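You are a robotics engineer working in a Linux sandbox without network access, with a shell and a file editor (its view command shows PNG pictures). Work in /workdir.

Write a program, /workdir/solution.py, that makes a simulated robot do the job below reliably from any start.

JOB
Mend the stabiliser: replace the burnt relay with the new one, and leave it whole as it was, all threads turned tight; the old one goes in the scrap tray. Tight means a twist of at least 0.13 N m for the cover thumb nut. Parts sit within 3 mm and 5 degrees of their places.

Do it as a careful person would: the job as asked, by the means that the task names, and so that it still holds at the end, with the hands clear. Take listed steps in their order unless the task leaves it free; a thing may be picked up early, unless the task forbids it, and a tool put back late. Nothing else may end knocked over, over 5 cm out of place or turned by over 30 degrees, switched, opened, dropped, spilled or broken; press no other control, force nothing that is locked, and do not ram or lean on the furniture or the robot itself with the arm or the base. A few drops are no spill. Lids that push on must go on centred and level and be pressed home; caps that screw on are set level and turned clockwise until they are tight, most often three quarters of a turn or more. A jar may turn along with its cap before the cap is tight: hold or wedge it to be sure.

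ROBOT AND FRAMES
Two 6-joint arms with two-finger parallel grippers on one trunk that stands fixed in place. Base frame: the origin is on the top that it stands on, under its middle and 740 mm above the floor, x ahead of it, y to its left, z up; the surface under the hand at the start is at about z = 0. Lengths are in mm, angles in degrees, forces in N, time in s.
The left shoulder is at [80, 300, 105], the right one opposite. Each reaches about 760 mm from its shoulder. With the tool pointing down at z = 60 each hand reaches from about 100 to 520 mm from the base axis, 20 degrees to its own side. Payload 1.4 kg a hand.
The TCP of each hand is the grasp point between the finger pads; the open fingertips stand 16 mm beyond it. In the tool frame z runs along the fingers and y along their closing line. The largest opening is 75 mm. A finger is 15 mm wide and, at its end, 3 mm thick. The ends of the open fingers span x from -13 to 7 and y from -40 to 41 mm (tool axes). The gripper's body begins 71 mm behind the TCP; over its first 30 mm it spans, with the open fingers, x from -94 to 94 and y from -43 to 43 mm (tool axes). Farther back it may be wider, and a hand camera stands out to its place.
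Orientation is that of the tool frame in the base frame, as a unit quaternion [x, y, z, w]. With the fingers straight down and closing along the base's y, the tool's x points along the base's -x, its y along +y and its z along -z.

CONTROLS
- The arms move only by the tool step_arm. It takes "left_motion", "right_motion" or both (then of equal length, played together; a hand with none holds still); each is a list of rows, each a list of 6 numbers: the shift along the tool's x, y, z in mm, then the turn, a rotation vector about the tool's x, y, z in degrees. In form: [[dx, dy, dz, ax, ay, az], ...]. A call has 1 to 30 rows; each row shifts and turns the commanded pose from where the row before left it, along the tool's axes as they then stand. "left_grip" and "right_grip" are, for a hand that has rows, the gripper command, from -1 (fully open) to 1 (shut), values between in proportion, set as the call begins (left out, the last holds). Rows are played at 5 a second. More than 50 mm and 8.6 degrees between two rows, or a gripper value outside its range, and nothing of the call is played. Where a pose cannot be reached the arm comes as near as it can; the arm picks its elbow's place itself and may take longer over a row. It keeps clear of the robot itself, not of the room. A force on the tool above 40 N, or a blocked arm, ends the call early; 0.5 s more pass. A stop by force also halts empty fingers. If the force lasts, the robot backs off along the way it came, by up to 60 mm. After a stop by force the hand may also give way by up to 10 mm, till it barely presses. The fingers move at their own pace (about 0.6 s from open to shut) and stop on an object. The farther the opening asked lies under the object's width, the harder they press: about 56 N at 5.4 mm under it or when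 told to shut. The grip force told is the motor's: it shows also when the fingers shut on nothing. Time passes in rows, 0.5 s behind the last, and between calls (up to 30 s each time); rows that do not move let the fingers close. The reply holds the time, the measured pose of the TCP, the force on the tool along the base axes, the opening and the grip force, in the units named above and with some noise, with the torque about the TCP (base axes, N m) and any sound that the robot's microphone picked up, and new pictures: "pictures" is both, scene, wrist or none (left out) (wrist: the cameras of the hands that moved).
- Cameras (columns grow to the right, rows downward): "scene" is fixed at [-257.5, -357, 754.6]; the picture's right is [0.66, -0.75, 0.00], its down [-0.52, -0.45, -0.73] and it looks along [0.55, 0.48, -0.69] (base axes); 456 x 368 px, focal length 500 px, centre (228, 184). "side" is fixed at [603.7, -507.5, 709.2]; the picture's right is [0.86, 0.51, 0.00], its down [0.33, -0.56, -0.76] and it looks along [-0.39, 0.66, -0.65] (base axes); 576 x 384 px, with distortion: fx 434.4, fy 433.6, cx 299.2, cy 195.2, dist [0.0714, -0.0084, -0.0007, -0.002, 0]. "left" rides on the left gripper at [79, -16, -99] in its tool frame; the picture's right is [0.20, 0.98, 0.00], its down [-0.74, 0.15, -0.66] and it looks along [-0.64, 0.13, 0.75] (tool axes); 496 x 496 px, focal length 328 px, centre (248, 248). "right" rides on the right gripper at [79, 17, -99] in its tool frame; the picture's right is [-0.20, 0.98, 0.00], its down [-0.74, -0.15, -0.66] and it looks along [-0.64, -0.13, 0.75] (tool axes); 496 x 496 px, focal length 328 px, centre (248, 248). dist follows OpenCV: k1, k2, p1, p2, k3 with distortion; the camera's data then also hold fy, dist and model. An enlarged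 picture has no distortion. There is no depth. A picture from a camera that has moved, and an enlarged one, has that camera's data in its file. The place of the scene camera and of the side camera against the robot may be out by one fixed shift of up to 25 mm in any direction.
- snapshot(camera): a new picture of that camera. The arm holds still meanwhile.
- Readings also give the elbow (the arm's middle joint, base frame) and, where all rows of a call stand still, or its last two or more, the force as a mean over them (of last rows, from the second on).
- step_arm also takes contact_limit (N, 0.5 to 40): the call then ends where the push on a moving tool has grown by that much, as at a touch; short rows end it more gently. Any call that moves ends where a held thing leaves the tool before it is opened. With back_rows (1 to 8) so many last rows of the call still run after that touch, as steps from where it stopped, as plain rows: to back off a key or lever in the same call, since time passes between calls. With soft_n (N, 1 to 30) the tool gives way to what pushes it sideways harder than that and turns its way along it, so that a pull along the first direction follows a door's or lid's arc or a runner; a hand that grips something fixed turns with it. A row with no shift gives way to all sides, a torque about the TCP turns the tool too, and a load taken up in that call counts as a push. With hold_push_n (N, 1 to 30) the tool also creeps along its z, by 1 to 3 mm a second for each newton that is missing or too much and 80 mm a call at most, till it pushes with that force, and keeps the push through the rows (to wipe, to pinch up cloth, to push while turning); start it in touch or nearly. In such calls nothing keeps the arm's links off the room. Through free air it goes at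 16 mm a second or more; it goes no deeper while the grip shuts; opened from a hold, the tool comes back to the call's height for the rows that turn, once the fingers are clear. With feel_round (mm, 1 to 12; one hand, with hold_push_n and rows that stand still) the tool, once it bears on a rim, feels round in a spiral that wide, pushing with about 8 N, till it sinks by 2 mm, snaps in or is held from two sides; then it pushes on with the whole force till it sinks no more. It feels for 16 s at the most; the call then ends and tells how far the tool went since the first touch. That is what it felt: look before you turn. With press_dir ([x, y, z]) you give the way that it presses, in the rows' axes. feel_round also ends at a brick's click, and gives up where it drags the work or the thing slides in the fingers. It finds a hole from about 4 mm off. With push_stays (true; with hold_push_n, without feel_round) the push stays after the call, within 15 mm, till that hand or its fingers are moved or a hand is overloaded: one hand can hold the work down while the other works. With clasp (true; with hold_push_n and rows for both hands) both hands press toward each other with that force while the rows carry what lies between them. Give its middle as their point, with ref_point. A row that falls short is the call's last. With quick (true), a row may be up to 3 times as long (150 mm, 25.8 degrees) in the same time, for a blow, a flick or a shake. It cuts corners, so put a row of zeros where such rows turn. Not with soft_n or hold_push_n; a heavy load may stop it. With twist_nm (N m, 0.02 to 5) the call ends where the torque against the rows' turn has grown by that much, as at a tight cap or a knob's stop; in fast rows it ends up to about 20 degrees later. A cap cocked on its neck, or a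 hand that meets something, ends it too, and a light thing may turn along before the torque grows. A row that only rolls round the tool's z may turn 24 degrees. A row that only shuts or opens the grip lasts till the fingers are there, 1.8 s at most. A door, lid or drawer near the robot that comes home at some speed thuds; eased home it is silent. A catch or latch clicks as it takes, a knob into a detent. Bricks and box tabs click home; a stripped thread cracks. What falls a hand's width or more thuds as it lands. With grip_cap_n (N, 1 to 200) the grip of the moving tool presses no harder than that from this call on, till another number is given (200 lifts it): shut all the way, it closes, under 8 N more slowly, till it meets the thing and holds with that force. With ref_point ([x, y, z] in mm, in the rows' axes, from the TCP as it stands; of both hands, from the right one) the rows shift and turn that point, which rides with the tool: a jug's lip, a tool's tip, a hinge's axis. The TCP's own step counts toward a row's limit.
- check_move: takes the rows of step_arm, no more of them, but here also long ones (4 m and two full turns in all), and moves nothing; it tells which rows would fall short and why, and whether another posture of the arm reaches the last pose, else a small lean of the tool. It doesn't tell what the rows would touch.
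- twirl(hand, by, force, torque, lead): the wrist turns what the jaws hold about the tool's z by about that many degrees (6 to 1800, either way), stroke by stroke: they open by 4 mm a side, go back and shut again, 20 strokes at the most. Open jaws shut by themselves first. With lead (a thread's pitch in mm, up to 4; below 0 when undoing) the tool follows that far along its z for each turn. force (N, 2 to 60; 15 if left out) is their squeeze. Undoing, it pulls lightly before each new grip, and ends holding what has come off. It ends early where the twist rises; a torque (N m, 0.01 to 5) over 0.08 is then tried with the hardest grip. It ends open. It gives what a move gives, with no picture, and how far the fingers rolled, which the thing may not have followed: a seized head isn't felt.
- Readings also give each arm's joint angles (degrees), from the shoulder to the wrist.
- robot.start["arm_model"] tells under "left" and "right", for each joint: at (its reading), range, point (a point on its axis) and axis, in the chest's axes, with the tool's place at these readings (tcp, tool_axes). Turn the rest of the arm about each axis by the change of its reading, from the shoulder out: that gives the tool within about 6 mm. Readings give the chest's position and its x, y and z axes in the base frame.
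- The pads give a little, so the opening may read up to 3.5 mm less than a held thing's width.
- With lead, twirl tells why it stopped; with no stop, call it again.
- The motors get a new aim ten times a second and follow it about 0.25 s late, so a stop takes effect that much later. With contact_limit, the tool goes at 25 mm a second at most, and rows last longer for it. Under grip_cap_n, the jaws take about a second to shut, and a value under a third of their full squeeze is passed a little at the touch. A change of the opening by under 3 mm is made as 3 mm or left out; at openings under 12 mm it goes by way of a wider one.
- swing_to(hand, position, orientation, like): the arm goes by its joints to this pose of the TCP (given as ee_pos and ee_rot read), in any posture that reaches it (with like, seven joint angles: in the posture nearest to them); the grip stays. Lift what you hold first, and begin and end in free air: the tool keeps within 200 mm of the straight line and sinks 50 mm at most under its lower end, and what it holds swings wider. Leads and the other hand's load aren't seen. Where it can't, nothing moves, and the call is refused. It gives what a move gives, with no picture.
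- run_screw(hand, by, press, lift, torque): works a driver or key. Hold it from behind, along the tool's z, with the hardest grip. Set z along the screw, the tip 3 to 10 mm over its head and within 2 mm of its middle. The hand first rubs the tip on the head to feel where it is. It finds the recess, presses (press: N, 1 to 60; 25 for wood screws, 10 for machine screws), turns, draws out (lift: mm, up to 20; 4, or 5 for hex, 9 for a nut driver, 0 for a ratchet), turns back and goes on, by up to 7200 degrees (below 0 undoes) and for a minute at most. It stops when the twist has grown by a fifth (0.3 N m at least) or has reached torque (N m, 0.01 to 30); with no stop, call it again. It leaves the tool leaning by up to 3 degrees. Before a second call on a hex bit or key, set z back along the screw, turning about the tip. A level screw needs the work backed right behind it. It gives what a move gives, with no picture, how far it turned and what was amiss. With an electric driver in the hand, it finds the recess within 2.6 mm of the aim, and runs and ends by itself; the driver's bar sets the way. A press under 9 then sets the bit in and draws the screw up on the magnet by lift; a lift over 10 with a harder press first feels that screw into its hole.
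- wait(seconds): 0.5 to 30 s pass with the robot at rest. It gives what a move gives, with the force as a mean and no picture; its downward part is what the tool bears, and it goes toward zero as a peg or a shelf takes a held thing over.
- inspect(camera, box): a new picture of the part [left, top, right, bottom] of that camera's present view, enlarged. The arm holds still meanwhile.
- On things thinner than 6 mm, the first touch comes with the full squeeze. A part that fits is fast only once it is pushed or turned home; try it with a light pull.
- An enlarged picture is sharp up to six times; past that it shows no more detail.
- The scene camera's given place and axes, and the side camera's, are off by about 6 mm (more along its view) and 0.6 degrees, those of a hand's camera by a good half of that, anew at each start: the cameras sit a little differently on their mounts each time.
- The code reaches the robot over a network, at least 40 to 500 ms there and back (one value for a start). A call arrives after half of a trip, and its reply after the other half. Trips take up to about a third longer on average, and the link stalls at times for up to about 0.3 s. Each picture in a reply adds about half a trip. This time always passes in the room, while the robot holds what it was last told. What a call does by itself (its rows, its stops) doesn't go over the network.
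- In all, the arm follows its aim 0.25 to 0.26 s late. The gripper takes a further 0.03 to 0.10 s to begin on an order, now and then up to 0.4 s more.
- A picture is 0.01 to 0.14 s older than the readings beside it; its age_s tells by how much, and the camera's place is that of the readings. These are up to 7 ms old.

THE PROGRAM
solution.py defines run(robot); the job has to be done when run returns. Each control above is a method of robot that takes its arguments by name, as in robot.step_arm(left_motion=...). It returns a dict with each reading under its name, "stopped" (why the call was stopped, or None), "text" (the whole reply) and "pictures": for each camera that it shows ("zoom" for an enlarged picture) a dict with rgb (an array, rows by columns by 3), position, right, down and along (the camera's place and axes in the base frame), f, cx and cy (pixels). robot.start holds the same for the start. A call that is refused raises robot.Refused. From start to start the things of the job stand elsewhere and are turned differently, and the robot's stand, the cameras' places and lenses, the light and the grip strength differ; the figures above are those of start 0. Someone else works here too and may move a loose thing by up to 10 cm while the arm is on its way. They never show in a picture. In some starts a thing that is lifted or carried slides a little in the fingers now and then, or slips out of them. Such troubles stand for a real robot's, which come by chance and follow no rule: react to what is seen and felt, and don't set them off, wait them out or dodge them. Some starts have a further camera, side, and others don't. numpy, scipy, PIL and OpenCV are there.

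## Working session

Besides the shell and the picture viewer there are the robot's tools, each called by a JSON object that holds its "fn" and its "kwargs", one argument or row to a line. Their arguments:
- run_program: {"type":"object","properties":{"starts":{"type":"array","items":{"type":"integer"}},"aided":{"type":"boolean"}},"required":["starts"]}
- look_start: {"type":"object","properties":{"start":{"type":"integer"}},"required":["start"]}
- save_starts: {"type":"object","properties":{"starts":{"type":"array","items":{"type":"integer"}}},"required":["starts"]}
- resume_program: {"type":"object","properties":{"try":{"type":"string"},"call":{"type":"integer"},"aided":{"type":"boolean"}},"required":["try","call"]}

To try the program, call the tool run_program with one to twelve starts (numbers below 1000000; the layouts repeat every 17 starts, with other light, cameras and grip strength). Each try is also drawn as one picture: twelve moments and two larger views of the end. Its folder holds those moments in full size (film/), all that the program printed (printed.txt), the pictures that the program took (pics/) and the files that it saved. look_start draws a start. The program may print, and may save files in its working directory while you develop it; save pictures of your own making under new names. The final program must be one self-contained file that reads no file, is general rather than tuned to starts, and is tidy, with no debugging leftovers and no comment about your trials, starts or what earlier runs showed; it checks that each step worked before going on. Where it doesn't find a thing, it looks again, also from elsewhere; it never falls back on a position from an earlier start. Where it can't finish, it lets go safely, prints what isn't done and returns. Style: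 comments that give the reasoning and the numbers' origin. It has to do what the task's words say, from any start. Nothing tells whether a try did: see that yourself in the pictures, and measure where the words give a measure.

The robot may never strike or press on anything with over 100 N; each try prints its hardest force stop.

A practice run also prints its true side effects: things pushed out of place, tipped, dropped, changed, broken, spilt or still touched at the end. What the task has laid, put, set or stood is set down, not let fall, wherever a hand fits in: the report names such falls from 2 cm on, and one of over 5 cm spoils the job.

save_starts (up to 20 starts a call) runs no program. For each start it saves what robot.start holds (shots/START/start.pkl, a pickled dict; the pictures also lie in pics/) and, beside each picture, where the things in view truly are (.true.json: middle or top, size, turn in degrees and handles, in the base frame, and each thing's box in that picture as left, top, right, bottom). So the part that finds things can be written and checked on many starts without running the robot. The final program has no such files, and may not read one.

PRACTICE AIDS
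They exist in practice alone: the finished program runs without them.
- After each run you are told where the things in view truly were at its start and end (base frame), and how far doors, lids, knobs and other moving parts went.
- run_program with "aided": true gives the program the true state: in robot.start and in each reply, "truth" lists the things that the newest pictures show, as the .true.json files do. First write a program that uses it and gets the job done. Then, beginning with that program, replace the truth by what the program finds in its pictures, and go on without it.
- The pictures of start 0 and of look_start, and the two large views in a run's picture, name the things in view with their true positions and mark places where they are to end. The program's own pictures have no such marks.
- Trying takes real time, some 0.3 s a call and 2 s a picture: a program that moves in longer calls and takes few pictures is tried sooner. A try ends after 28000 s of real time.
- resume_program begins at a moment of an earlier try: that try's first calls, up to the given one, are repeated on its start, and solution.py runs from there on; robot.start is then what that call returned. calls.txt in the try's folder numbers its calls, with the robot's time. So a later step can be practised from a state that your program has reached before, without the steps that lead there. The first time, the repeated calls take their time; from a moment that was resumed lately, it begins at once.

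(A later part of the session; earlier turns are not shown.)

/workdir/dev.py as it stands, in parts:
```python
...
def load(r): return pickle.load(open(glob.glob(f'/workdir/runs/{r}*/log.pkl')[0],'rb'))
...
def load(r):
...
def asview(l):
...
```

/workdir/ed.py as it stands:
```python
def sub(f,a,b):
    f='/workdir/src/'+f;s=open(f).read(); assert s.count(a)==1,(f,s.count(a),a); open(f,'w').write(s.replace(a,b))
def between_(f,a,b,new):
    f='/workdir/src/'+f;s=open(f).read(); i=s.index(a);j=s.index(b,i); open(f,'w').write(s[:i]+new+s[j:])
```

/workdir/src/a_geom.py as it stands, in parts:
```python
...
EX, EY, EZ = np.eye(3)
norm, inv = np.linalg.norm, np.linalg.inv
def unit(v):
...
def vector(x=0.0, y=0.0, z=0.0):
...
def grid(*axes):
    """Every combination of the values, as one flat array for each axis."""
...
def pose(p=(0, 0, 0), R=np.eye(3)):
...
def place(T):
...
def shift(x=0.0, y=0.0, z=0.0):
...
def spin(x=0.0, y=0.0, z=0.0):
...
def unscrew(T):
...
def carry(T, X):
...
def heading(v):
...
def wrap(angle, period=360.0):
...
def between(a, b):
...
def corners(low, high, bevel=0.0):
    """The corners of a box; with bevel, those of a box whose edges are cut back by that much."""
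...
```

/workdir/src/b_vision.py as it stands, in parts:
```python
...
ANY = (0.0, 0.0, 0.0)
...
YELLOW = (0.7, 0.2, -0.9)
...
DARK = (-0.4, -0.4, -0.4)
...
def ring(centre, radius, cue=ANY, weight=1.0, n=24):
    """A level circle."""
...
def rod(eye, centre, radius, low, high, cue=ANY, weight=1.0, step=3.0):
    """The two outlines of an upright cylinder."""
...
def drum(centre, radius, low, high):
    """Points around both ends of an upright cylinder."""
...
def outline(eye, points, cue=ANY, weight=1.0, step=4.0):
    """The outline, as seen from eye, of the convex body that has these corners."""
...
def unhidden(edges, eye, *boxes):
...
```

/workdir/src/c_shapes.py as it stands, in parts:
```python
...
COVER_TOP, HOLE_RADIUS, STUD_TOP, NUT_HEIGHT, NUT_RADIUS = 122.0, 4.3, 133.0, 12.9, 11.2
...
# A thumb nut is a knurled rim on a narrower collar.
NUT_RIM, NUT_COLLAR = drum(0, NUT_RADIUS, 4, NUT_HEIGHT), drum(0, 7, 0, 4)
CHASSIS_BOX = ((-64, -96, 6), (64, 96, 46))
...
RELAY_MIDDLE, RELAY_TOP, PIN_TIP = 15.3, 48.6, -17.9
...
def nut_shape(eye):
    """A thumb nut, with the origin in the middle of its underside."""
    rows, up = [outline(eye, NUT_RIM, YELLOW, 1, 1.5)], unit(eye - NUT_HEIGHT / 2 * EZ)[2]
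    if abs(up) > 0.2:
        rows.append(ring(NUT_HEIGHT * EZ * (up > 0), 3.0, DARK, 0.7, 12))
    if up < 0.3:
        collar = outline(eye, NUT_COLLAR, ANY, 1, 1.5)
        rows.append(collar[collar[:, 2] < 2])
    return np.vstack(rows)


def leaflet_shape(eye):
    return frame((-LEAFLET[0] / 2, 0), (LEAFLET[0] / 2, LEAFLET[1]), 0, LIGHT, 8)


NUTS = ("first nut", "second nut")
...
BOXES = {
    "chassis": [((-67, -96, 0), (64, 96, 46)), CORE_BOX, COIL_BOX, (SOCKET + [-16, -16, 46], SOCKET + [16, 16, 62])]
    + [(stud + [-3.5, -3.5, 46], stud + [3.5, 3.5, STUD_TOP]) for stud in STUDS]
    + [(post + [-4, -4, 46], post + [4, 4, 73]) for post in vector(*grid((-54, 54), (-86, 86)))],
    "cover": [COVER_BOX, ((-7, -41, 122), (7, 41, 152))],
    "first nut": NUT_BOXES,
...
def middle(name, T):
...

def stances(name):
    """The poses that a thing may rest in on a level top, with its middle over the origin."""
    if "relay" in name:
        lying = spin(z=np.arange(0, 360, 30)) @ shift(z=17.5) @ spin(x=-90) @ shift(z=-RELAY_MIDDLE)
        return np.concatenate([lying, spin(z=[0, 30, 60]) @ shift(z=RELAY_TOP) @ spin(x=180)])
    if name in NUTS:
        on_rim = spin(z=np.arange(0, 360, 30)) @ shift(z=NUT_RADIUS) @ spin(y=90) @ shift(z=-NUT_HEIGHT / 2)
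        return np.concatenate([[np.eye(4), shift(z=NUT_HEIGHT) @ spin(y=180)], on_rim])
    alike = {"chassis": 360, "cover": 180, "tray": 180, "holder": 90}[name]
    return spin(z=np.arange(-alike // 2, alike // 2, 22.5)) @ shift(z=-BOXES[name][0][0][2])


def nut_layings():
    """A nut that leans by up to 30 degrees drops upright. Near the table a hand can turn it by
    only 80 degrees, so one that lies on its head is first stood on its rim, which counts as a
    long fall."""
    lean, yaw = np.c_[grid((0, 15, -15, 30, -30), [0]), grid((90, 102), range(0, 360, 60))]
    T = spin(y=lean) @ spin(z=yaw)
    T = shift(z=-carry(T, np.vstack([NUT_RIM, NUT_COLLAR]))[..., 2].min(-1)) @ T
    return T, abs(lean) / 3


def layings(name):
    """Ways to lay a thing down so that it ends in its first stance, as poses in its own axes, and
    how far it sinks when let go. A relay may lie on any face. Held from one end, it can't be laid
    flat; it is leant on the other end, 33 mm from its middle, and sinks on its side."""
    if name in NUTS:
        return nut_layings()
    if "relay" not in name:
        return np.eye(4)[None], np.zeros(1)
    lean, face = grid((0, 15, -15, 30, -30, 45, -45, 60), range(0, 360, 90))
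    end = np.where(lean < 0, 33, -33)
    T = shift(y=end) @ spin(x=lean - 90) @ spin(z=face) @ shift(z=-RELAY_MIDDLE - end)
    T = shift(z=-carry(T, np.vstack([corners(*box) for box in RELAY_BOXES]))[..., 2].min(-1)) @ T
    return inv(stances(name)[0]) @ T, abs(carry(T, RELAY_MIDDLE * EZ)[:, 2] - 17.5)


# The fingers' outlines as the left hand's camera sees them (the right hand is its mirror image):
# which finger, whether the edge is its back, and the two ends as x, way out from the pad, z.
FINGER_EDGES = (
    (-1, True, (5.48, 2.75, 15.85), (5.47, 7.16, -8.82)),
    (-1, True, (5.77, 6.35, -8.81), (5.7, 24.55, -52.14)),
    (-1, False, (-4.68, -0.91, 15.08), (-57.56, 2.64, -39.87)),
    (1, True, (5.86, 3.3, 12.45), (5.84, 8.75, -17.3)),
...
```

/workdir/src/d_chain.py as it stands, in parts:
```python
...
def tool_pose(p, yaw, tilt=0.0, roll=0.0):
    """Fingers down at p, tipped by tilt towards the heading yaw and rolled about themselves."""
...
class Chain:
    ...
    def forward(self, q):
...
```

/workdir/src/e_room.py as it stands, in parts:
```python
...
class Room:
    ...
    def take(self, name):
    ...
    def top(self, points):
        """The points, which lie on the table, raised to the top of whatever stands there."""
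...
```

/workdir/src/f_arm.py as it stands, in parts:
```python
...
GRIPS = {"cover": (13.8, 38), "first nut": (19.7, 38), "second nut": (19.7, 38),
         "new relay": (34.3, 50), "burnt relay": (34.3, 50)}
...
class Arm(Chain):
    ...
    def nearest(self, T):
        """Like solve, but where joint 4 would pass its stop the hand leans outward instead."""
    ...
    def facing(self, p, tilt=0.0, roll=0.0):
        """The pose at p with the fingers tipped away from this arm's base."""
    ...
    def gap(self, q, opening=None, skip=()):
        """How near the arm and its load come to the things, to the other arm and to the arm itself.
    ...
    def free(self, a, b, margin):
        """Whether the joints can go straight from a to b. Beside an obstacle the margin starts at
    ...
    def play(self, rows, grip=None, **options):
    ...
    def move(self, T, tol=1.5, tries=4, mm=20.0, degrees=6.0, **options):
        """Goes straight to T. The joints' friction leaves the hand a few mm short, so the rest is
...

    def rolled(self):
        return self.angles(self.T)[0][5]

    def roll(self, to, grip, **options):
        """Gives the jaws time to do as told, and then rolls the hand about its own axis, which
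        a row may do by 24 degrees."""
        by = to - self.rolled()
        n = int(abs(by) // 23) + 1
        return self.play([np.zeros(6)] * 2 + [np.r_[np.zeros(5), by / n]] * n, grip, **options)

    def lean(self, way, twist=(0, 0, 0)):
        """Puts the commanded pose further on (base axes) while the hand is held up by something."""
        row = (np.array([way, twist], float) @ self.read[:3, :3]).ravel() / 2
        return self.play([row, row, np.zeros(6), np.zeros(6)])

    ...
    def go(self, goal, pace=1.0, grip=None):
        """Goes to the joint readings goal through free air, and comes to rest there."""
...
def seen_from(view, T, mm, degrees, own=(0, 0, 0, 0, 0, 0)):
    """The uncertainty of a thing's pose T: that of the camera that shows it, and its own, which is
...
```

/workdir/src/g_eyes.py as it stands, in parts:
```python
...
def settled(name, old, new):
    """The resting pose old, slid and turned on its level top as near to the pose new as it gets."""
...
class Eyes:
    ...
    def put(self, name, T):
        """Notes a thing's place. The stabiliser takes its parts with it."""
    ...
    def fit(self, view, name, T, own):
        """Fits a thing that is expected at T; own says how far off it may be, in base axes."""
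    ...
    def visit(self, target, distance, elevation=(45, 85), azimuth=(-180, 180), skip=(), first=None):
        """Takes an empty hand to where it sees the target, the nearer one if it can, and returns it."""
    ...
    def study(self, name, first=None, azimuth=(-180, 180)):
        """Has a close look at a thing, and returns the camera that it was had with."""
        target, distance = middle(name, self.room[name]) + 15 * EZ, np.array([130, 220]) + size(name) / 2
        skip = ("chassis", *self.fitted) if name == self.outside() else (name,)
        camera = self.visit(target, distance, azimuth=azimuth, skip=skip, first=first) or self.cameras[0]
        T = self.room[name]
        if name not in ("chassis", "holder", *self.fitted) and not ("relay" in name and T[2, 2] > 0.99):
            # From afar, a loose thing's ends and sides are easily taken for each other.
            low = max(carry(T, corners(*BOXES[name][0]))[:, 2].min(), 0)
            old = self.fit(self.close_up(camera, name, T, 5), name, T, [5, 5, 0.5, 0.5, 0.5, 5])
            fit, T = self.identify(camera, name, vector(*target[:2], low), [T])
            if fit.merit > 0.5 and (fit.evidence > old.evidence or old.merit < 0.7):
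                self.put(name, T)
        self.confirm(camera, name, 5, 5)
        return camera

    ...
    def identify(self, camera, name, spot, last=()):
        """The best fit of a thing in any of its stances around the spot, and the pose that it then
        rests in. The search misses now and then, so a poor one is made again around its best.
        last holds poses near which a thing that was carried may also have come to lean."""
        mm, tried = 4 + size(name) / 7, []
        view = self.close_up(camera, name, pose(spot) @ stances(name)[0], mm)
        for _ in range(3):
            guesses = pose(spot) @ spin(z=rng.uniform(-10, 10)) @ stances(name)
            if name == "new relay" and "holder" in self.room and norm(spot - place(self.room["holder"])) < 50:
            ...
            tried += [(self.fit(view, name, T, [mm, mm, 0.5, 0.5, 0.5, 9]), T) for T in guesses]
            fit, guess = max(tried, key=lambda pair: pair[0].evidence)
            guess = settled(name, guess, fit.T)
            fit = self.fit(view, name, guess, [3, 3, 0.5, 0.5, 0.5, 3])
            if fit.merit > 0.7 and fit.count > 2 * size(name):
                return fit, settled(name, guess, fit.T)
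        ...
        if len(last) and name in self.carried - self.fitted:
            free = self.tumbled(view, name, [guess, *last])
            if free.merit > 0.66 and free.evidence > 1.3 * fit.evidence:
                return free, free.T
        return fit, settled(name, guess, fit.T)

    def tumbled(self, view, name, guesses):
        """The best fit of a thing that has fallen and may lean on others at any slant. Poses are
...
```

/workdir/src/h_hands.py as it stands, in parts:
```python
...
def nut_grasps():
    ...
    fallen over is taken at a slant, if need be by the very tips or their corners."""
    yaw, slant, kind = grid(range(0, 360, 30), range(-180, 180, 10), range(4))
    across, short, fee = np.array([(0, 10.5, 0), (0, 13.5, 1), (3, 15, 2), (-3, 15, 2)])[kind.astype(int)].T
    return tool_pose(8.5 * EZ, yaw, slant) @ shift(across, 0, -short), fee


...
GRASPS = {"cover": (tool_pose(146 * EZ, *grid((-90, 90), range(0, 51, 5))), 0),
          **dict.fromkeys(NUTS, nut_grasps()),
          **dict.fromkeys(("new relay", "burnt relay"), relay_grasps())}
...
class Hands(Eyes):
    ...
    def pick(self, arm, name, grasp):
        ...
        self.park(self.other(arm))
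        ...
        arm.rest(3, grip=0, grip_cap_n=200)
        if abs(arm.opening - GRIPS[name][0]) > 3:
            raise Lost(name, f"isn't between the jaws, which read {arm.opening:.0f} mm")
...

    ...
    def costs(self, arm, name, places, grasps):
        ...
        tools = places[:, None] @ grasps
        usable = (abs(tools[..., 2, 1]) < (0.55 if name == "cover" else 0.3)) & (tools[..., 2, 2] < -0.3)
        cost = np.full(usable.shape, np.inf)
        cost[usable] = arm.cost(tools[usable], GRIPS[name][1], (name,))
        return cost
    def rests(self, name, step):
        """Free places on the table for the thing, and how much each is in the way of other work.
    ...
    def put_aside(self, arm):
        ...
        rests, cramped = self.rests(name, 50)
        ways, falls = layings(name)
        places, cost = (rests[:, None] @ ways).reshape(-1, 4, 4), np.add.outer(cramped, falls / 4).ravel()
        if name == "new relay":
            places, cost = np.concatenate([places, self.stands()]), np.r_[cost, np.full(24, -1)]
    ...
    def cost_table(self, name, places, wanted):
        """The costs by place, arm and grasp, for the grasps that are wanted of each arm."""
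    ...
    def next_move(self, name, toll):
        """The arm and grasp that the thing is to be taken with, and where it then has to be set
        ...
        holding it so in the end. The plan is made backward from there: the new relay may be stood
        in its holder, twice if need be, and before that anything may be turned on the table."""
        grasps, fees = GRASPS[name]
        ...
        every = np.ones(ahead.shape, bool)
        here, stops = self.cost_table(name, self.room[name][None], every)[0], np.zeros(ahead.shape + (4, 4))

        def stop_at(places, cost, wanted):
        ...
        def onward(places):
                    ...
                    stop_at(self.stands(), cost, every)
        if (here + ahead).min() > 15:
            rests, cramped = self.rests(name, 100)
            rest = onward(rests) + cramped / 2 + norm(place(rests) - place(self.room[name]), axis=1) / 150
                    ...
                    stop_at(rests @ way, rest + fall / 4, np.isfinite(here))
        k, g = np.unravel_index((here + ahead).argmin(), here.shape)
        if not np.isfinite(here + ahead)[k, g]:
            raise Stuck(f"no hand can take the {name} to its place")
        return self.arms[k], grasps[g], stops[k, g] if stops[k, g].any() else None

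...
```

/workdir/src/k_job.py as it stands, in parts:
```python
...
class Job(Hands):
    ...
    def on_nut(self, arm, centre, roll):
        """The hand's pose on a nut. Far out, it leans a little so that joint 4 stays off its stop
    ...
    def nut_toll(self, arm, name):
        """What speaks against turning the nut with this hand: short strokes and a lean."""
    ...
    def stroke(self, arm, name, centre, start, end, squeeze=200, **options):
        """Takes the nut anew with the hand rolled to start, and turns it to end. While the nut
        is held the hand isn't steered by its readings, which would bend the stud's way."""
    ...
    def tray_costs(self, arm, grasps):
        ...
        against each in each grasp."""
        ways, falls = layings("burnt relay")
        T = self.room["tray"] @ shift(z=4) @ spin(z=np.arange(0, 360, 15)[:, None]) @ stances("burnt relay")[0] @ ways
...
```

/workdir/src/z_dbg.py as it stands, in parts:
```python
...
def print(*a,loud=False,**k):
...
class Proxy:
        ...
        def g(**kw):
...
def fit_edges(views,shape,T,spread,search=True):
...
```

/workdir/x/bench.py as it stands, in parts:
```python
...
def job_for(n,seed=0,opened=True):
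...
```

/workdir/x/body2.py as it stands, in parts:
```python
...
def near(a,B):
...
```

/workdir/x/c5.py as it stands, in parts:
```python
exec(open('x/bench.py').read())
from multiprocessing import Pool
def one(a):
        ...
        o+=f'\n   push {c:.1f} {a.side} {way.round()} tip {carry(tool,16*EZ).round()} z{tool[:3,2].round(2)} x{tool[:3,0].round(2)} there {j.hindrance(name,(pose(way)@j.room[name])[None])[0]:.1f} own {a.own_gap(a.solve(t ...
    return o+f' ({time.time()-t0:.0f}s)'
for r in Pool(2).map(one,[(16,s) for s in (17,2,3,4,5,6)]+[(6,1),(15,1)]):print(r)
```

View /workdir/v/a.png

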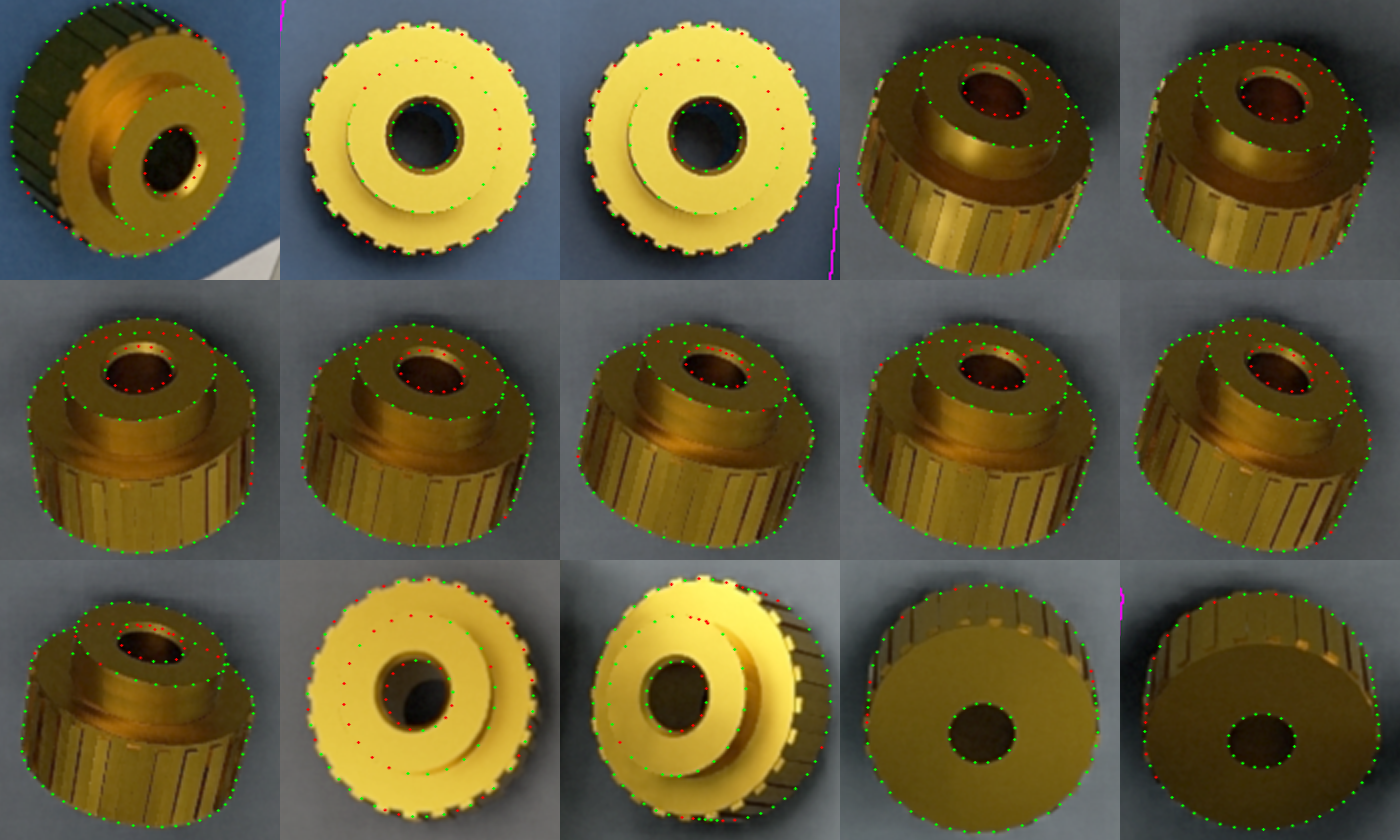

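```bash
cd /workdir && python3 - <<'E'
exec(open('/workdir/ed.py').read())
sub('c_shapes.py','drum(0, NUT_RADIUS, 4, NUT_HEIGHT), drum(0, 7, 0, 4)','drum(0, NUT_RADIUS, 4.3, NUT_HEIGHT), drum(0, 7.4, 0, 4.3)')
between_('c_shapes.py','    rows, up = [outline(eye, NUT_RIM','def leaflet_shape','''    rim, collar = outline(eye, NUT_RIM, YELLOW, 1, 1.5), outline(eye, NUT_COLLAR, ANY, 1, 1.5)
    up = unit(eye - NUT_HEIGHT / 2 * EZ)[2]
    if up > 0.2:
        return np.vstack([rim, ring(NUT_HEIGHT * EZ, 3.25, DARK, 1, 16)])
    if up > -0.2:
        return np.vstack([rim[rim[:, 2] > 4.5], collar[collar[:, 2] < 4]])
    return np.vstack([unhidden(rim, eye, ((-6, -6, 0), (6, 6, 4))), rod(eye, 0 * EZ, 7.4, 0, 4, ANY, 1, 1.3),
                      ring(0 * EZ, 7.4), ring(0 * EZ, 3.7, DARK, 1, 16)])


''')
E
cat > x/n2.py <<'E'
from dev import *
from multiprocessing import Pool
import re
cases=[('045_start101',i,s) for i,s in((1057,180),(1058,180),(1059,180),(1078,90),(1079,90),(1099,90),(1100,90),(1120,90),(1141,90),(1162,90))]+[('045_start90',1144,180),('045_start99',303,180)]
for r in ('045_start91','045_start100','045_start86','045_start89','045_start93','045_start95','045_start96','045_start97','045_start98'):
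    for l in open(f'runs/{r}/log.txt'):
        m=re.match(r'   \[(\d+)\] (\S+) \w+ nut',l)
        if m and m[2].endswith(('leave/confirm','study/confirm')):cases.append((r,int(m[1]),-1))
LL={}
def one(c):
    r,i,s=c
    if r not in LL:LL.clear();LL[r]=load(r)
    l=LL[r][i];v=asview(l);m=middle('first nut',l['fit']);z=122 if m[2]>100 else 0
    res=[]
    for T in shift(m[0]+1.5,m[1]-1,z)@stances('first nut'):
        f=fit_edges([v],nut_shape,T,seen_from(v,T,1,.25,[6,6,.5,.5,.5,9]));res.append((f.evidence,f.quality,round(between(T[:3,2],EZ)),round(heading(T[:3,2]))))
    res.sort(reverse=True);b=res[0]
    o=next(x for x in res if x[2]!=b[2] or x[2]==90 and abs(wrap(x[3]-b[3]))>70)
    el=90-between(place(v.T)-m,EZ)
    return f'{r[9:]} {i} was {between(l["fit"][:3,2],EZ):.0f} el{el:.0f}: {b[2]} ev {b[0]:.0f} q {b[1]:.2f} | {o[2]} ev {o[0]:.0f} q {o[1]:.2f}'+(' <<<' if o[0]>b[0]-6 else '')
for r in Pool(2).map(one,cases,4):print(r)
E
python3 -c "exec(open('x/n2.py').read())"
```

```text
101 1057 was 180 el51: 180 ev 51 q 0.92 | 0 ev 33 q 0.87
101 1058 was 180 el84: 180 ev 42 q 0.84 | 0 ev 27 q 0.78
101 1059 was 180 el82: 180 ev 42 q 0.84 | 0 ev 19 q 0.66
101 1078 was 90 el50: 90 ev 48 q 0.95 | 180 ev 37 q 0.76
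101 1079 was 90 el48: 90 ev 49 q 0.94 | 90 ev 27 q 0.78
101 1099 was 90 el52: 90 ev 50 q 0.98 | 180 ev 34 q 0.73
101 1100 was 90 el53: 90 ev 46 q 0.95 | 90 ev 26 q 0.78
101 1120 was 90 el60: 90 ev 45 q 0.94 | 90 ev 30 q 0.85
101 1141 was 90 el56: 90 ev 49 q 0.98 | 90 ev 34 q 0.91
101 1162 was 90 el60: 90 ev 47 q 0.98 | 90 ev 26 q 0.77
90 1144 was 166 el77: 180 ev 43 q 0.83 | 0 ev 18 q 0.63
99 303 was 180 el65: 180 ev 56 q 0.97 | 0 ev 27 q 0.76
91 205 was 0 el60: 0 ev 42 q 1.00 | 180 ev 37 q 0.76 <<<
91 210 was 0 el61: 0 ev 41 q 0.99 | 180 ev 36 q 0.75 <<<
100 200 was 0 el60: 0 ev 42 q 1.00 | 180 ev 31 q 0.70
100 236 was 180 el58: 0 ev 43 q 1.00 | 180 ev 42 q 0.80 <<<
100 336 was 90 el73: 90 ev 35 q 0.98 | 90 ev 19 q 0.63
100 357 was 180 el49: 0 ev 41 q 0.98 | 90 ev 33 q 0.76
100 378 was 90 el49: 90 ev 36 q 0.92 | 90 ev 36 q 0.78 <<<
100 399 was 0 el77: 0 ev 37 q 0.93 | 180 ev 20 q 0.57
86 220 was 0 el60: 0 ev 42 q 1.00 | 90 ev 21 q 0.63
86 225 was 0 el57: 0 ev 42 q 1.00 | 180 ev 38 q 0.77 <<<
89 205 was 0 el59: 0 ev 39 q 0.96 | 90 ev 29 q 0.75
89 210 was 0 el57: 0 ev 42 q 1.00 | 90 ev 31 q 0.76
93 163 was 0 el56: 0 ev 41 q 0.99 | 90 ev 28 q 0.74
93 168 was 0 el59: 0 ev 42 q 1.00 | 90 ev 27 q 0.81
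95 163 was 0 el59: 0 ev 39 q 1.00 | 90 ev 28 q 0.77
95 168 was 0 el61: 0 ev 42 q 1.00 | 180 ev 25 q 0.62
95 306 was 0 el55: 0 ev 42 q 0.98 | 180 ev 32 q 0.70
96 173 was 0 el59: 180 ev 43 q 0.83 | 0 ev 42 q 1.00 <<<
96 178 was 0 el59: 0 ev 42 q 1.00 | 90 ev 28 q 0.73
97 173 was 0 el59: 0 ev 40 q 0.97 | 90 ev 25 q 0.69
97 178 was 0 el61: 0 ev 42 q 1.00 | 90 ev 25 q 0.69
98 189 was 0 el61: 0 ev 42 q 1.00 | 180 ev 34 q 0.73
98 194 was 0 el59: 180 ev 40 q 0.81 | 0 ev 39 q 0.99 <<<
```

```bash
cd /workdir && cat > x/n3.py <<'E'
src=open('x/n2.py').read()
exec(src[:src.index('def one')])
def mk(wh,wc,wk,wh0):
    def f(eye):
        rim, collar = outline(eye, NUT_RIM, YELLOW, 1, 1.5), outline(eye, NUT_COLLAR, ANY, 1, 1.5)
        up = unit(eye - NUT_HEIGHT / 2 * EZ)[2]
        if up > 0.2:return np.vstack([rim, ring(NUT_HEIGHT * EZ, 3.25, DARK, wh, 16)])
        if up > -0.2:return np.vstack([rim[rim[:, 2] > 4.5], collar[collar[:, 2] < 4]])
        return np.vstack([unhidden(rim, eye, ((-6, -6, 0), (6, 6, 4))), rod(eye, 0 * EZ, 7.4, 0, 4, ANY, wc, 1.3),ring(0 * EZ, 7.4,ANY,wc), ring(0 * EZ, wk, DARK, wh0, 16)])
    return f
SH=[mk(1,1,3.7,1),mk(2,.7,3.7,1),mk(2,.7,3.3,1),mk(2.5,1,3.5,1)]
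TRUE={('045_start100',236):0,('045_start100',357):0}
def one(c):
    r,i,s=c
    if r not in LL:LL.clear();LL[r]=load(r)
    l=LL[r][i];v=asview(l);m=middle('first nut',l['fit']);z=122 if m[2]>100 else 0
    ax=l['fit'][:3,2] if (r,i) not in TRUE else EZ;out=[]
    for sh in SH:
        good,bad=[-9],[-9]
        for T in shift(m[0]+1.5,m[1]-1,z)@stances('first nut'):
            f=fit_edges([v],sh,T,seen_from(v,T,1,.25,[6,6,.5,.5,.5,9]));(good if between(f.T[:3,2],ax)<45 else bad).append(f.evidence)
        out.append(max(good)-max(bad))
    return r[9:],i,round(between(ax,EZ)),np.round(out)
R=Pool(2).map(one,cases,4)
for r in R:
    if r[3].min()<12:print(*r)
print(np.min([r[3] for r in R],0),np.mean([r[3] for r in R],0))
E
python3 -c "exec(open('x/n3.py').read())"
```

```text
101 1057 180 [17. 13.  8. 13.]
101 1058 180 [15. -0.  2. -4.]
101 1059 180 [23.  9. 15. 10.]
101 1078 90 [11.  8. 10.  9.]
101 1079 90 [22. 12.  8. 10.]
101 1100 90 [20. 14. 11. 10.]
101 1120 90 [15.  8.  4.  9.]
101 1141 90 [15. 12.  6. 12.]
101 1162 90 [22. 15. 10. 22.]
90 1144 166 [25. 11.  6.  5.]
91 205 0 [ 5. 16. 14. 17.]
91 210 0 [ 5. 17. 19. 21.]
100 200 0 [11. 21. 24. 22.]
100 236 0 [ 2. 14. 20. 16.]
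100 357 0 [ 8. 27. 17. 16.]
100 378 90 [ 0.  8.  8. 10.]
86 225 0 [ 4. 16. 17. 21.]
89 205 0 [10. 22. 23. 24.]
89 210 0 [11. 20. 20. 16.]
95 163 0 [11. 25. 12. 29.]
95 306 0 [ 9. 20. 19. 19.]
96 173 0 [-1. 27. 28. 29.]
98 189 0 [ 8. 23. 12. 23.]
98 194 0 [-1. 12.  8. 14.]
[-1. -0.  2. -4.] [13.06 18.43 17.11 19.11]
```

```bash
cd /workdir && python3 - <<'E'
exec(open('/workdir/ed.py').read())
sub('c_shapes.py','ring(NUT_HEIGHT * EZ, 3.25, DARK, 1, 16)','ring(NUT_HEIGHT * EZ, 3.25, DARK, 2, 16)')
sub('c_shapes.py','''rod(eye, 0 * EZ, 7.4, 0, 4, ANY, 1, 1.3),
                      ring(0 * EZ, 7.4), ring''','''rod(eye, 0 * EZ, 7.4, 0, 4, ANY, 0.7, 1.3),
                      ring(0 * EZ, 7.4, ANY, 0.7), ring''')
sub('c_shapes.py','''    """A thumb nut, with the origin in the middle of its underside."""''','''    """A thumb nut, with the origin in the middle of its collar's end. Both sides weigh about the
    same, so that neither is preferred for having more edges."""''')
sub('c_shapes.py','def stances(name):','''def lowest(name, T):
    """The height of the thing's lowest point."""
    points = [NUT_RIM, NUT_COLLAR] if name in NUTS else [corners(*box) for box in BOXES[name]]
    return carry(T, np.vstack(points))[..., 2].min(-1)


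def stances(name):''')
between_('c_shapes.py','def nut_layings():','# The fingers\' outlines','''def layings(name):
    """Ways to lay a thing down, as poses in the axes of its first stance; how far it sinks from
    each when let go; and the number of the way that it then lies in."""
    if name in NUTS:
        # A nut drops on either end from a lean of 30 degrees, and on its rim from one of 10.
        wide, narrow = np.array([0, 15, -15, 30, -30]), np.array([0, 10, -10])
        leans = np.r_[wide, 90 + narrow, -90 + narrow, 180 + wide]
        T, ends = spin(y=leans) @ shift(z=-NUT_HEIGHT / 2), np.repeat([0, 5, 8, 11], [5, 3, 3, 5])
        return shift(z=-lowest(name, T)) @ T, abs(leans - leans[ends]) / 3, ends
    if "relay" not in name:
        return np.eye(4)[None], np.zeros(1), np.zeros(1, int)
    # A relay may lie on any face. Held from one end, it can't be laid flat; it is leant on the
    # other end, 33 mm from its middle, and sinks on its side.
    lean, face = grid((0, 15, -15, 30, -30, 45, -45, 60), range(0, 360, 90))
    end = np.where(lean < 0, 33, -33)
    T = shift(y=end) @ spin(x=lean - 90) @ spin(z=face) @ shift(z=-RELAY_MIDDLE - end)
    T = shift(z=-lowest(name, T)) @ T
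    return inv(stances(name)[0]) @ T, abs(carry(T, RELAY_MIDDLE * EZ)[:, 2] - 17.5), np.zeros(len(T), int)


''')
# eyes
sub('g_eyes.py','''        camera = self.visit(target, distance, azimuth=azimuth, skip=skip, first=first) or self.cameras[0]
''','''        # From straight above, a nut looks much the same either way up.
        elevation = (40, 65) if name in NUTS else (45, 85)
        camera = self.visit(target, distance, elevation, azimuth, skip, first) or self.cameras[0]
''')
sub('g_eyes.py','''            low = max(carry(T, corners(*BOXES[name][0]))[:, 2].min(), 0)
''','')
sub('g_eyes.py','vector(*target[:2], low)','vector(*target[:2], max(lowest(name, T), 0))')
sub('g_eyes.py','''            fit, guess = max(tried, key=lambda pair: pair[0].evidence)
            guess = settled(name, guess, fit.T)
''','''            tried.sort(key=lambda pair: -pair[0].evidence)
            guess = settled(name, tried[0][1], tried[0][0].T)
''')
sub('g_eyes.py','if fit.merit > 0.7 and fit.count','if fit.merit > (0.85 if name in NUTS else 0.7) and fit.count')
sub('g_eyes.py','''            free = self.tumbled(view, name, [guess, *last])
            if free.merit > 0.66 and free.evidence > 1.3 * fit.evidence:
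                return free, free.T
''','''            free = self.tumbled(view, name, [guess, *last] + [near.T for near, _ in tried[2:11:3]])
            if free.merit > 0.66 and free.evidence > 1.3 * fit.evidence:
                # A nut is too small for its size to tell its distance; it rests on what is under it.
                sight = place(free.T) - place(view.T)
                return free, pose((name in NUTS) * sight * (spot[2] - lowest(name, free.T)) / sight[2]) @ free.T
''')
# hands
sub('h_hands.py','''    yaw, slant, kind = grid(range(0, 360, 30), range(-180, 180, 10), range(4))
    across''','''    slant, kind = grid(range(-180, 180, 10), range(4))
    across''')
sub('h_hands.py','tool_pose(8.5 * EZ, yaw, slant)','tool_pose(8.5 * EZ, 0, slant)')
sub('h_hands.py','''        ways, falls = layings(name)
        places, cost = (rests[:, None] @ ways).reshape(-1, 4, 4), np.add.outer(cramped, falls / 4).ravel()
''','''        ways, falls, ends = layings(name)
        places = (rests[:, None] @ ways).reshape(-1, 4, 4)
        cost = np.add.outer(cramped, falls / 4 + 10 * (ends > 0)).ravel()
''')
sub('h_hands.py','''        in its holder, twice if need be, and before that anything may be turned on the table."""''','''        in its holder, twice if need be, and before that anything may be turned on the table. There
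        a hand turns a thing by 80 degrees at most, so a nut on its head goes by way of its rim."""''')
sub('h_hands.py','''        here, stops = self.cost_table(name, self.room[name][None], every)[0], np.zeros(ahead.shape + (4, 4))
''','''        alike = self.room[name] @ spin(z=np.arange(0, 360, 20 if name in NUTS else 360))
        takes = self.cost_table(name, alike, every)
        here, stops = takes.min(0), np.zeros(ahead.shape + (4, 4))
''')
between_('h_hands.py','''        if (here + ahead).min() > 15:
            rests, cramped''','''        k, g = np.unravel''','''        (rests, cramped), (ways, falls, ends) = self.rests(name, 100), layings(name)
        detour = cramped / 2 + norm(place(rests) - place(self.room[name]), axis=1) / 150
        for end in np.unique(ends):
            if (here + ahead).min() > 15:
                rest = onward(rests @ ways[end]) + detour
                good, wanted = np.isfinite(rest), np.isfinite(here) | (end < ends[-1])
                for way, fall in zip(ways[ends == end], falls[ends == end]):
                    if fall < 1 or (here + ahead).min() > 25:
                        stop_at(rests[good] @ way, rest[good] + fall / 4, wanted)
''')
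sub('h_hands.py','''        return self.arms[k], grasps[g], stops''','''        self.room.put(name, alike[takes[:, k, g].argmin()])
        return self.arms[k], grasps[g], stops''')
sub('k_job.py','ways, falls = layings("burnt relay")','ways, falls, _ = layings("burnt relay")')
# strokes
between_('f_arm.py','    def rolled(self):','    def lean(self','''    def rolled(self):
        """The roll of the downward hand, as facing() counts it."""
        return wrap(heading(place(self.T) - self.base) + 180 - heading(self.T[:3, 0]))

    def sweep(self, poses, grip, **options):
        """Gives the jaws time to do as told, and then plays the steps between these poses as quick
        rows, which may turn by 25 degrees."""
        way = self.forward(self.nearest(poses))
        rows = [np.zeros(6)] * 2 + list(unscrew(inv(way[:-1]) @ way[1:]))
        return self.play(rows, grip, quick=True, **options)

''')
between_('k_job.py','''        """Takes the nut anew with the hand rolled''','''        if abs(arm.opening - GRIPS[name][0]) > 3:''','''        """Takes the nut anew with the hand rolled to start, and turns it to end. A plain roll by the
        readings would carry the fingers up to 8 mm off the stud, so it is made of true poses."""
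        def rolls(a, b):
            return self.on_nut(arm, centre, np.linspace(a, b, int(abs(b - a) // 23.5) + 2))

        arm.sweep(rolls(arm.rolled(), start), GRIPS[name][1])
        arm.move(self.on_nut(arm, centre, start), tol=1.2, tries=2)
        stopped = arm.sweep(rolls(start, end), 0, grip_cap_n=squeeze, **options)
''')
E
grep -n "arm.facing" src/k_job.py; grep -n '^== 10' runs/045_start99/log.txt; ./mk.sh 'RESUME=("045_start99",10);STOP=11'
```

```text
13:        most = arm.solve(arm.facing(centre, 0, np.arange(-120, 121, 20)))[0][:, 3].max()
14:        return arm.facing(centre, 0.75 * max(most + 1.5 - arm.high[3], 0), roll)
59:        arm.go(arm.nearest(arm.facing(centre + 28 * EZ, 0, roll)), grip=GRIPS[name][1])
62:            arm.move(arm.facing(centre + height * EZ, 0, roll), tries=2)
89:        held = arm.facing(place(self.home(name)), 0, np.clip(-40, low, high)) @ inv(arm.grasp)
94:        arm.move(arm.facing(centre + 5 * EZ, 0, arm.rolled()), tries=2)
170:== 10 tighten the first nut call 552 t 843.1 real 955
```

{"fn": "resume_program", "kwargs": {
  "try": "045_start99",
  "call": 552,
  "aided": true
}}

```text
start 99: the program ran to its end; ended at 998 s after 81 calls; force stops 0; side effects: none; picture: runs/046_start99/film.png
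truly, at the start (base frame, mm): stabiliser cover middle [253.0, 10.0, 99.0], turned -90.0 degrees; new relay middle [321.0, 210.0, 18.0], turned 156.0 degrees; cover thumb nut middle [289.0, -62.0, 129.0], turned -90.0 degrees; cover thumb nut middle [217.0, 82.0, 129.0], turned -90.0 degrees; scrap top [238.0, -220.0, 4.0], turned -90.0 degrees; scrap tray middle [238.0, -220.0, 13.0], turned -90.0 degrees; relay holder middle [223.0, 210.0, 10.0], turned -90.0 degrees; leaflet middle [474.0, -10.0, 133.0], turned -90.0 degrees; voltage stabiliser middle [253.0, 10.0, 67.0], turned -90.0 degrees
truly, at the end (base frame, mm): stabiliser cover middle [253.0, 10.0, 99.0], turned -90.0 degrees; new relay middle [241.0, -36.0, 81.0], turned -88.0 degrees; cover thumb nut middle [200.0, -401.0, 7.0], turned -97.0 degrees; cover thumb nut middle [217.0, 82.0, 129.0], turned -90.0 degrees; scrap top [238.0, -220.0, 4.0], turned -90.0 degrees; voltage stabiliser middle [253.0, 10.0, 67.0], turned -90.0 degrees; relay holder middle [221.0, 207.0, 10.0], turned -90.0 degrees; scrap tray middle [238.0, -220.0, 13.0], turned -90.0 degrees; leaflet middle [474.0, -10.0, 133.0], turned -90.0 degrees
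997.0 == END call 633 t 997.0 real 145
```

```bash
cd /workdir && ls runs | tail -3 && sed 's/np.float64//g' runs/046_start99/log.txt | cut -c1-170; awk '$2>888' runs/046_start99/steps.txt | cut -c1-130 | head -14
```

```text
045_start98
045_start99
046_start99
== 10 tighten the first nut call 552 t 843.4 real 0
  move first nut left b0 [-0.  0. 19.] None
   [0] screw_on/fetch/pick/confirm first nut 0.99 81 [-0.1 -0.3  0.2  0.   0.1  0.1]
   lower screw_on/fetch/pick (1.5, 6) [ 0.1 -0.3 -0.2] [-1.8 -0.3  0.9] [2.8 1.6 0.6]
   [1] screw_on/fetch/pick/confirm first nut 0.94 78 [ 0.9 -0.2  0.4 -0.   0.1  0. ]
   [2] screw_on/insert/carry_over/check_hold first nut 0.92 48 [-1.8  0.2  0.3  0.  -0.3  0. ]
   [3] screw_on/insert/carry_over/check_hold first nut 0.92 48 [-2.   0.1  0.8 -0.  -0.6 -0. ]
   [4] screw_on/insert/confirm cover 0.9 117 [-0.2  0.1 -0.5 -0.   0.   0.1]
   [5] screw_on/insert/check_hold first nut 1.0 48 [-0.1 -0.1  0.3 -0.  -0.3  0. ]
   [6] screw_on/insert/check_hold first nut 1.0 48 [-0.2 -0.1  0.5 -0.  -0.5  0. ]
   [7] screw_on/insert/confirm cover 0.89 109 [ 1.5  1.2 -0.1 -0.1 -0.   0.3]
   lower screw_on/insert (8, 5, 11) [-0.   0.1 -0.1] [0.6 0.2 6.9] [ 2.2 -2.6  0.1]
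   stroke ((-116.0), (116.0), 30) [-0.5 -0.2 -1.1] [ 1.7 -4.1  1.6] 0.06 20.5 114 []
   stroke ((-116.0), (116.0), 30) [-0.2  0.2 -1.2] [ 1.  -2.5  2.6] 0.07 19.6 115 []
   stroke ((-116.0), (116.0), 30) [-0.1  0.1 -1.1] [ 1.9 -3.8  1. ] 0.06 19.6 115 []
   stroke ((-116.0), (116.0), 30) [-0.4  0.2 -0.7] [ 2.  -4.1  2.6] 0.05 19.6 114 []
   stroke ((-116.0), (116.0), 30) [ 0.6  0.5 -0.7] [-0.8  0.1 -0.1] 0.08 19.6 115 []
   stroke ((-116.0), (116.0), 30) [ 0.6  0.3 -1.4] [ 0.8 -2.   1.2] 0.09 19.8 114 []
   stroke ((-116.0), (116.0), 30) [-1.1 -0.1 -1. ] [ 2.7 -4.8  1.8] 0.08 19.6 114 []
   stroke ((-116.0), (116.0), 30) [ 0.6  0.3 -1.1] [ 0.2 -0.5 -0.1] 0.06 19.8 114 []
   stroke ((-116.0), (116.0), 30) [-0.5  0.1  0.1] [ 0.6  0.1 -0.4] 0.09 19.6 115 []
   ! 987.0 stopped in row 10 (left hand): the torque grew by the amount asked; the commanded pose is now the measured one  screw_on/stroke/sweep
   stroke ((-116.0), (116.0), 30) [ 1.2 -2.2 -1. ] [ 0.1  1.8 -0.2] -0.32 19.6 10 []
   stroke ((-60.0), (-60.0)) [-0.1  0.2  1. ] [-2.9  1.8  1. ] 0.1 20.5 -60 []
  tight True 0.07 0.34 20.5 1
   [8] screw_on/confirm cover 0.91 124 [-1.1 -0.1  0.2 -0.1  0.2 -0.2]
   [9] screw_on first nut 0.94 80 [ 0.5  0.2 -0.1 -0.2  0.5  0. ]
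== END call 633 t 997.0 real 145
587 888.2 screw_on/insert/lower l n1 p[209.6, 71.4, 149.3] f[2.2, -2.6, 0.1] o19.3 q[50  5  0 94 78 87 34] | left joints allow a t
588 889.7 screw_on/let_go/rest l n3 p[209.2, 71.1, 149.2] f[1.5, -2.1, 1.7] o38.3 q[50  5  0 94 78 87 34] | left joints allow a tu
589 890.7 screw_on/move l n1 p[207.8, 71.3, 149.7] f[2.7, -2.4, 1.7] o38.3 q[50  4  0 94 78 87 34] | left joints allow a turn abou
590 892.8 screw_on/stroke/sweep l n6 p[206.6, 70.3, 154.3] f[2.6, -1.0, 1.0] o38.3 q[ 47  -7   0 105  78  87 106] | left joints al
591 893.7 screw_on/stroke/move l n1 p[205.5, 71.7, 151.9] f[2.4, -3.0, 2.8] o38.3 q[ 47  -7   0 106  78  87 106] | left joints all
592 894.7 screw_on/stroke/move l n1 p[206.4, 72.2, 151.1] f[1.3, -0.5, 0.8] o38.3 q[ 47  -7   0 106  78  87 107] | left joints all
593 900.3 screw_on/stroke/sweep l n12 p[201.8, 66.1, 146.9] f[1.7, -4.1, 1.6] o20.5 q[  66   -6    0  105   77   87 -105] | left j
594 903.8 screw_on/stroke/sweep l n12 p[207.5, 69.7, 153.0] f[3.4, -3.2, 2.8] o37.6 q[ 47  -7   0 105  77  87 105] | left joints a
595 904.8 screw_on/stroke/move l n1 p[207.1, 70.6, 151.0] f[1.9, -1.9, 0.6] o37.6 q[ 47  -7   0 106  77  87 106] | left joints all
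596 909.5 screw_on/stroke/sweep l n12 p[202.2, 66.5, 146.3] f[1.0, -2.5, 2.6] o19.6 q[  66   -6    0  105   77   87 -106] | left j
597 912.9 screw_on/stroke/sweep l n12 p[207.1, 71.6, 149.4] f[2.0, -3.3, 2.1] o37.6 q[ 46  -7   0 106  77  87 105] | left joints a
598 914.0 screw_on/stroke/move l n1 p[206.0, 71.3, 149.0] f[1.5, -2.4, 1.0] o37.6 q[ 47  -7   0 106  77  87 106] | left joints all
599 914.9 screw_on/stroke/move l n1 p[205.9, 71.1, 150.2] f[1.1, -0.9, -0.1] o37.6 q[ 47  -7   0 106  77  87 107] | left joints al
600 919.4 screw_on/stroke/sweep l n12 p[202.2, 66.5, 145.5] f[1.9, -3.8, 1.0] o19.6 q[  66   -6    0  105   77   87 -105] | left j
```

```bash
cd /workdir && python3 - <<'E'
exec(open('/workdir/ed.py').read())
sub('k_job.py','arm.go(arm.nearest(arm.facing(centre + 28 * EZ, 0, roll))','arm.go(arm.nearest(self.on_nut(arm, centre + 28 * EZ, roll))')
sub('k_job.py','arm.move(arm.facing(centre + height * EZ, 0, roll), tries=2)','arm.move(self.on_nut(arm, centre + height * EZ, roll), tries=2)')
sub('k_job.py','arm.move(arm.facing(centre + 5 * EZ, 0, arm.rolled()), tries=2)','arm.move(self.on_nut(arm, centre + 5 * EZ, arm.rolled()), tries=2)')
E
cat > x/n4.py <<'E'
exec(open('x/bench.py').read())
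from multiprocessing import Pool
def one(a):
    n,seed=a;r=np.random.default_rng(seed)
    j,t=job_for(n,seed+1,False);name='first nut';j.fitted.discard(name);j.room.take('new relay');j.room.take(name)
    S=j.room['chassis']
    while True:
        p=place(S)+r.uniform(-1,1,3)*[130,190,0];p=j.room.top(p[None])[0]
        st=stances(name)[r.choice([0,1,1,2])];T=pose(p)@spin(z=r.uniform(0,360))@st
        if j.room.gap(np.r_[middle(name,T),11][None],('table',))>-5.5 and j.room.gap(np.r_[middle(name,T)+6*EZ,11][None],('table',))>0:break
    if seed==0:T=pose([201,125,0])@stances(name)[1]
    j.room.put(name,T);o=f'L{n} {place(inv(S)@T).round()} {between(T[:3,2],EZ):.0f}:';t0=time.time()
    straight = norm(place(GRASPS[name][0]) - 19 * EZ, axis=1) < 0.5
    ways,falls,ends=layings(name)
    for _ in range(6):
        try:arm,g,stop=j.next_move(name,lambda arm,_:np.where(straight,j.nut_toll(arm,name),np.inf))
        except Stuck as e:o+=' STUCK';break
        if stop is None:o+=' done';break
        k=abs(ways[:,2,:3]-stop[2,:3]).sum(1).argmin()
        j.room.put(name,stop@inv(ways[k])@ways[ends[k]]);o+=f' {arm.side[0]} b{between(g[:3,2],-EZ):.0f}->{between(stop[:3,2],EZ):.0f}'
    return o+f' ({time.time()-t0:.0f}s)'
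for r in Pool(2).imap(one,[(14,0)]+[(s%17,s) for s in range(1,30)]):print(r,flush=True)
E
time python3 -c "exec(open('x/n4.py').read())"
```

```text
L14 [-52. 115.  13.] 180: STUCK (14s)
L1 [-14. 127.  11.] 90: STUCK (16s)
L2 [  59. -119.    0.] 0: done (0s)
L3 [-113. -104.   11.] 90: r b130->90 r b60->15 done (15s)
L4 [120.   8.  11.] 90: STUCK (15s)
L5 [ 79. 117.  13.] 180: STUCK (20s)
L6 [ 10. -60. 135.] 180: STUCK (22s)
L7 [ 35. 145.  11.] 90: l b40->15 done (5s)
L8 [-45. 185.  33.] 180: l b140->100 l b60->15 done (22s)
L9 [ 96. -81.  13.] 180: STUCK (20s)
L10 [ 119. -111.   13.] 180: STUCK (17s)
L11 [-97.  -0.  13.] 180: STUCK (28s)
L12 [  93. -189.   13.] 180: STUCK (22s)
L13 [ 89. 132.  11.] 90: STUCK (13s)
L14 [ 86. -53.  13.] 180: STUCK (15s)
L15 [ 50. 120.   0.] 0: l b30->0 done (1s)
L16 [-124.  142.   13.] 180: STUCK (23s)
L0 [  88. -135.   11.] 90: STUCK (18s)
L1 [ 17.  55. 122.] 0: done (0s)
L2 [113. 167.  11.] 90: l b110->90 l b60->15 done (21s)
L3 [-57. -15. 122.] 0: done (0s)
L4 [125. -29.   0.] 0: done (0s)
L5 [ -35. -114.   13.] 180: STUCK (18s)
L6 [ 50.  54. 135.] 180: l b140->100 r b60->15 done (25s)
L7 [-44. -36. 122.] 0: done (0s)
L8 [ -88. -190.   13.] 180: STUCK (19s)
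L9 [ 13.  51. 135.] 180: l b140->100 r b60->15 done (19s)
L10 [  75. -186.   13.] 180: STUCK (21s)
L11 [ 85. 144.  11.] 90: l b70->30 done (10s)
L12 [-117.    2.   13.] 180: STUCK (21s)
real	3m47.995s
user	6m29.003s
sys	0m38.079s
```

```bash
cd /workdir && python3 - <<'E'
exec(open('/workdir/ed.py').read())
sub('c_shapes.py','''        # A nut drops on either end from a lean of 30 degrees, and on its rim from one of 10.
        wide, narrow = np.array([0, 15, -15, 30, -30]), np.array([0, 10, -10])
        leans = np.r_[wide, 90 + narrow, -90 + narrow, 180 + wide]
''','''        # A nut drops on either end from a lean of 30 degrees, and on its rim from one of 20.
        wide, narrow = np.array([0, 15, -15, 30, -30]), np.array([90, 100, 110])
        leans = np.r_[wide, narrow, -narrow, 180 + wide]
''')
sub('h_hands.py','slant, kind = grid(range(-180, 180, 10), range(4))','slant, kind = grid(range(-180, 180, 5), range(4))')
sub('h_hands.py','''        usable = (abs(tools[..., 2, 1]) < (0.55 if name == "cover" else 0.3)) & (tools[..., 2, 2] < -0.3)
''','''        usable = abs(tools[..., 2, 1]) < (0.3 if "relay" in name else 0.55)
        usable &= tools[..., 2, 2] < (-0.6 if name in NUTS else -0.3)
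''')
sub('h_hands.py','20 if name in NUTS else 360','10 if name in NUTS else 360')
E
time python3 -c "exec(open('x/n4.py').read())"
```

```text
L14 [-52. 115.  13.] 180: l b135->100 l b55->15 done (30s)
L1 [-14. 127.  11.] 90: l b90->90 l b55->15 done (29s)
L2 [  59. -119.    0.] 0: done (0s)
L3 [-113. -104.   11.] 90: r b125->90 r b55->15 done (27s)
L4 [120.   8.  11.] 90: STUCK (27s)
L5 [ 79. 117.  13.] 180: l b145->100 r b55->15 done (31s)
L6 [ 10. -60. 135.] 180: l b135->100 r b45->15 done (54s)
L7 [ 35. 145.  11.] 90: l b45->15 done (12s)
L8 [-45. 185.  33.] 180: l b135->90 l b55->15 done (44s)
L9 [ 96. -81.  13.] 180: r b145->100 l b60->15 done (36s)
L10 [ 119. -111.   13.] 180: r b145->100 r b60->15 done (30s)
L11 [-97.  -0.  13.] 180: l b155->110 r b55->15 done (55s)
L12 [  93. -189.   13.] 180: l b145->100 r b55->15 done (31s)
L13 [ 89. 132.  11.] 90: l b85->90 l b55->15 done (15s)
L14 [ 86. -53.  13.] 180: STUCK (28s)
L15 [ 50. 120.   0.] 0: l b25->0 done (3s)
L16 [-124.  142.   13.] 180: l b145->100 l b60->15 done (41s)
L0 [  88. -135.   11.] 90: l b50->15 done (6s)
L1 [ 17.  55. 122.] 0: done (0s)
L2 [113. 167.  11.] 90: l b105->90 l b55->15 done (38s)
L3 [-57. -15. 122.] 0: done (0s)
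L4 [125. -29.   0.] 0: done (0s)
L5 [ -35. -114.   13.] 180: STUCK (31s)
L6 [ 50.  54. 135.] 180: l b135->90 r b55->15 done (38s)
L7 [-44. -36. 122.] 0: done (0s)
L8 [ -88. -190.   13.] 180: r b175->180 r b145->100 r b55->15 done (64s)
L9 [ 13.  51. 135.] 180: l b135->90 r b55->15 done (27s)
L10 [  75. -186.   13.] 180: l b145->100 r b55->15 done (28s)
L11 [ 85. 144.  11.] 90: l b75->30 done (18s)
L12 [-117.    2.   13.] 180: l b155->110 r b55->15 done (34s)
real	6m44.717s
user	11m13.826s
sys	1m11.781s
```

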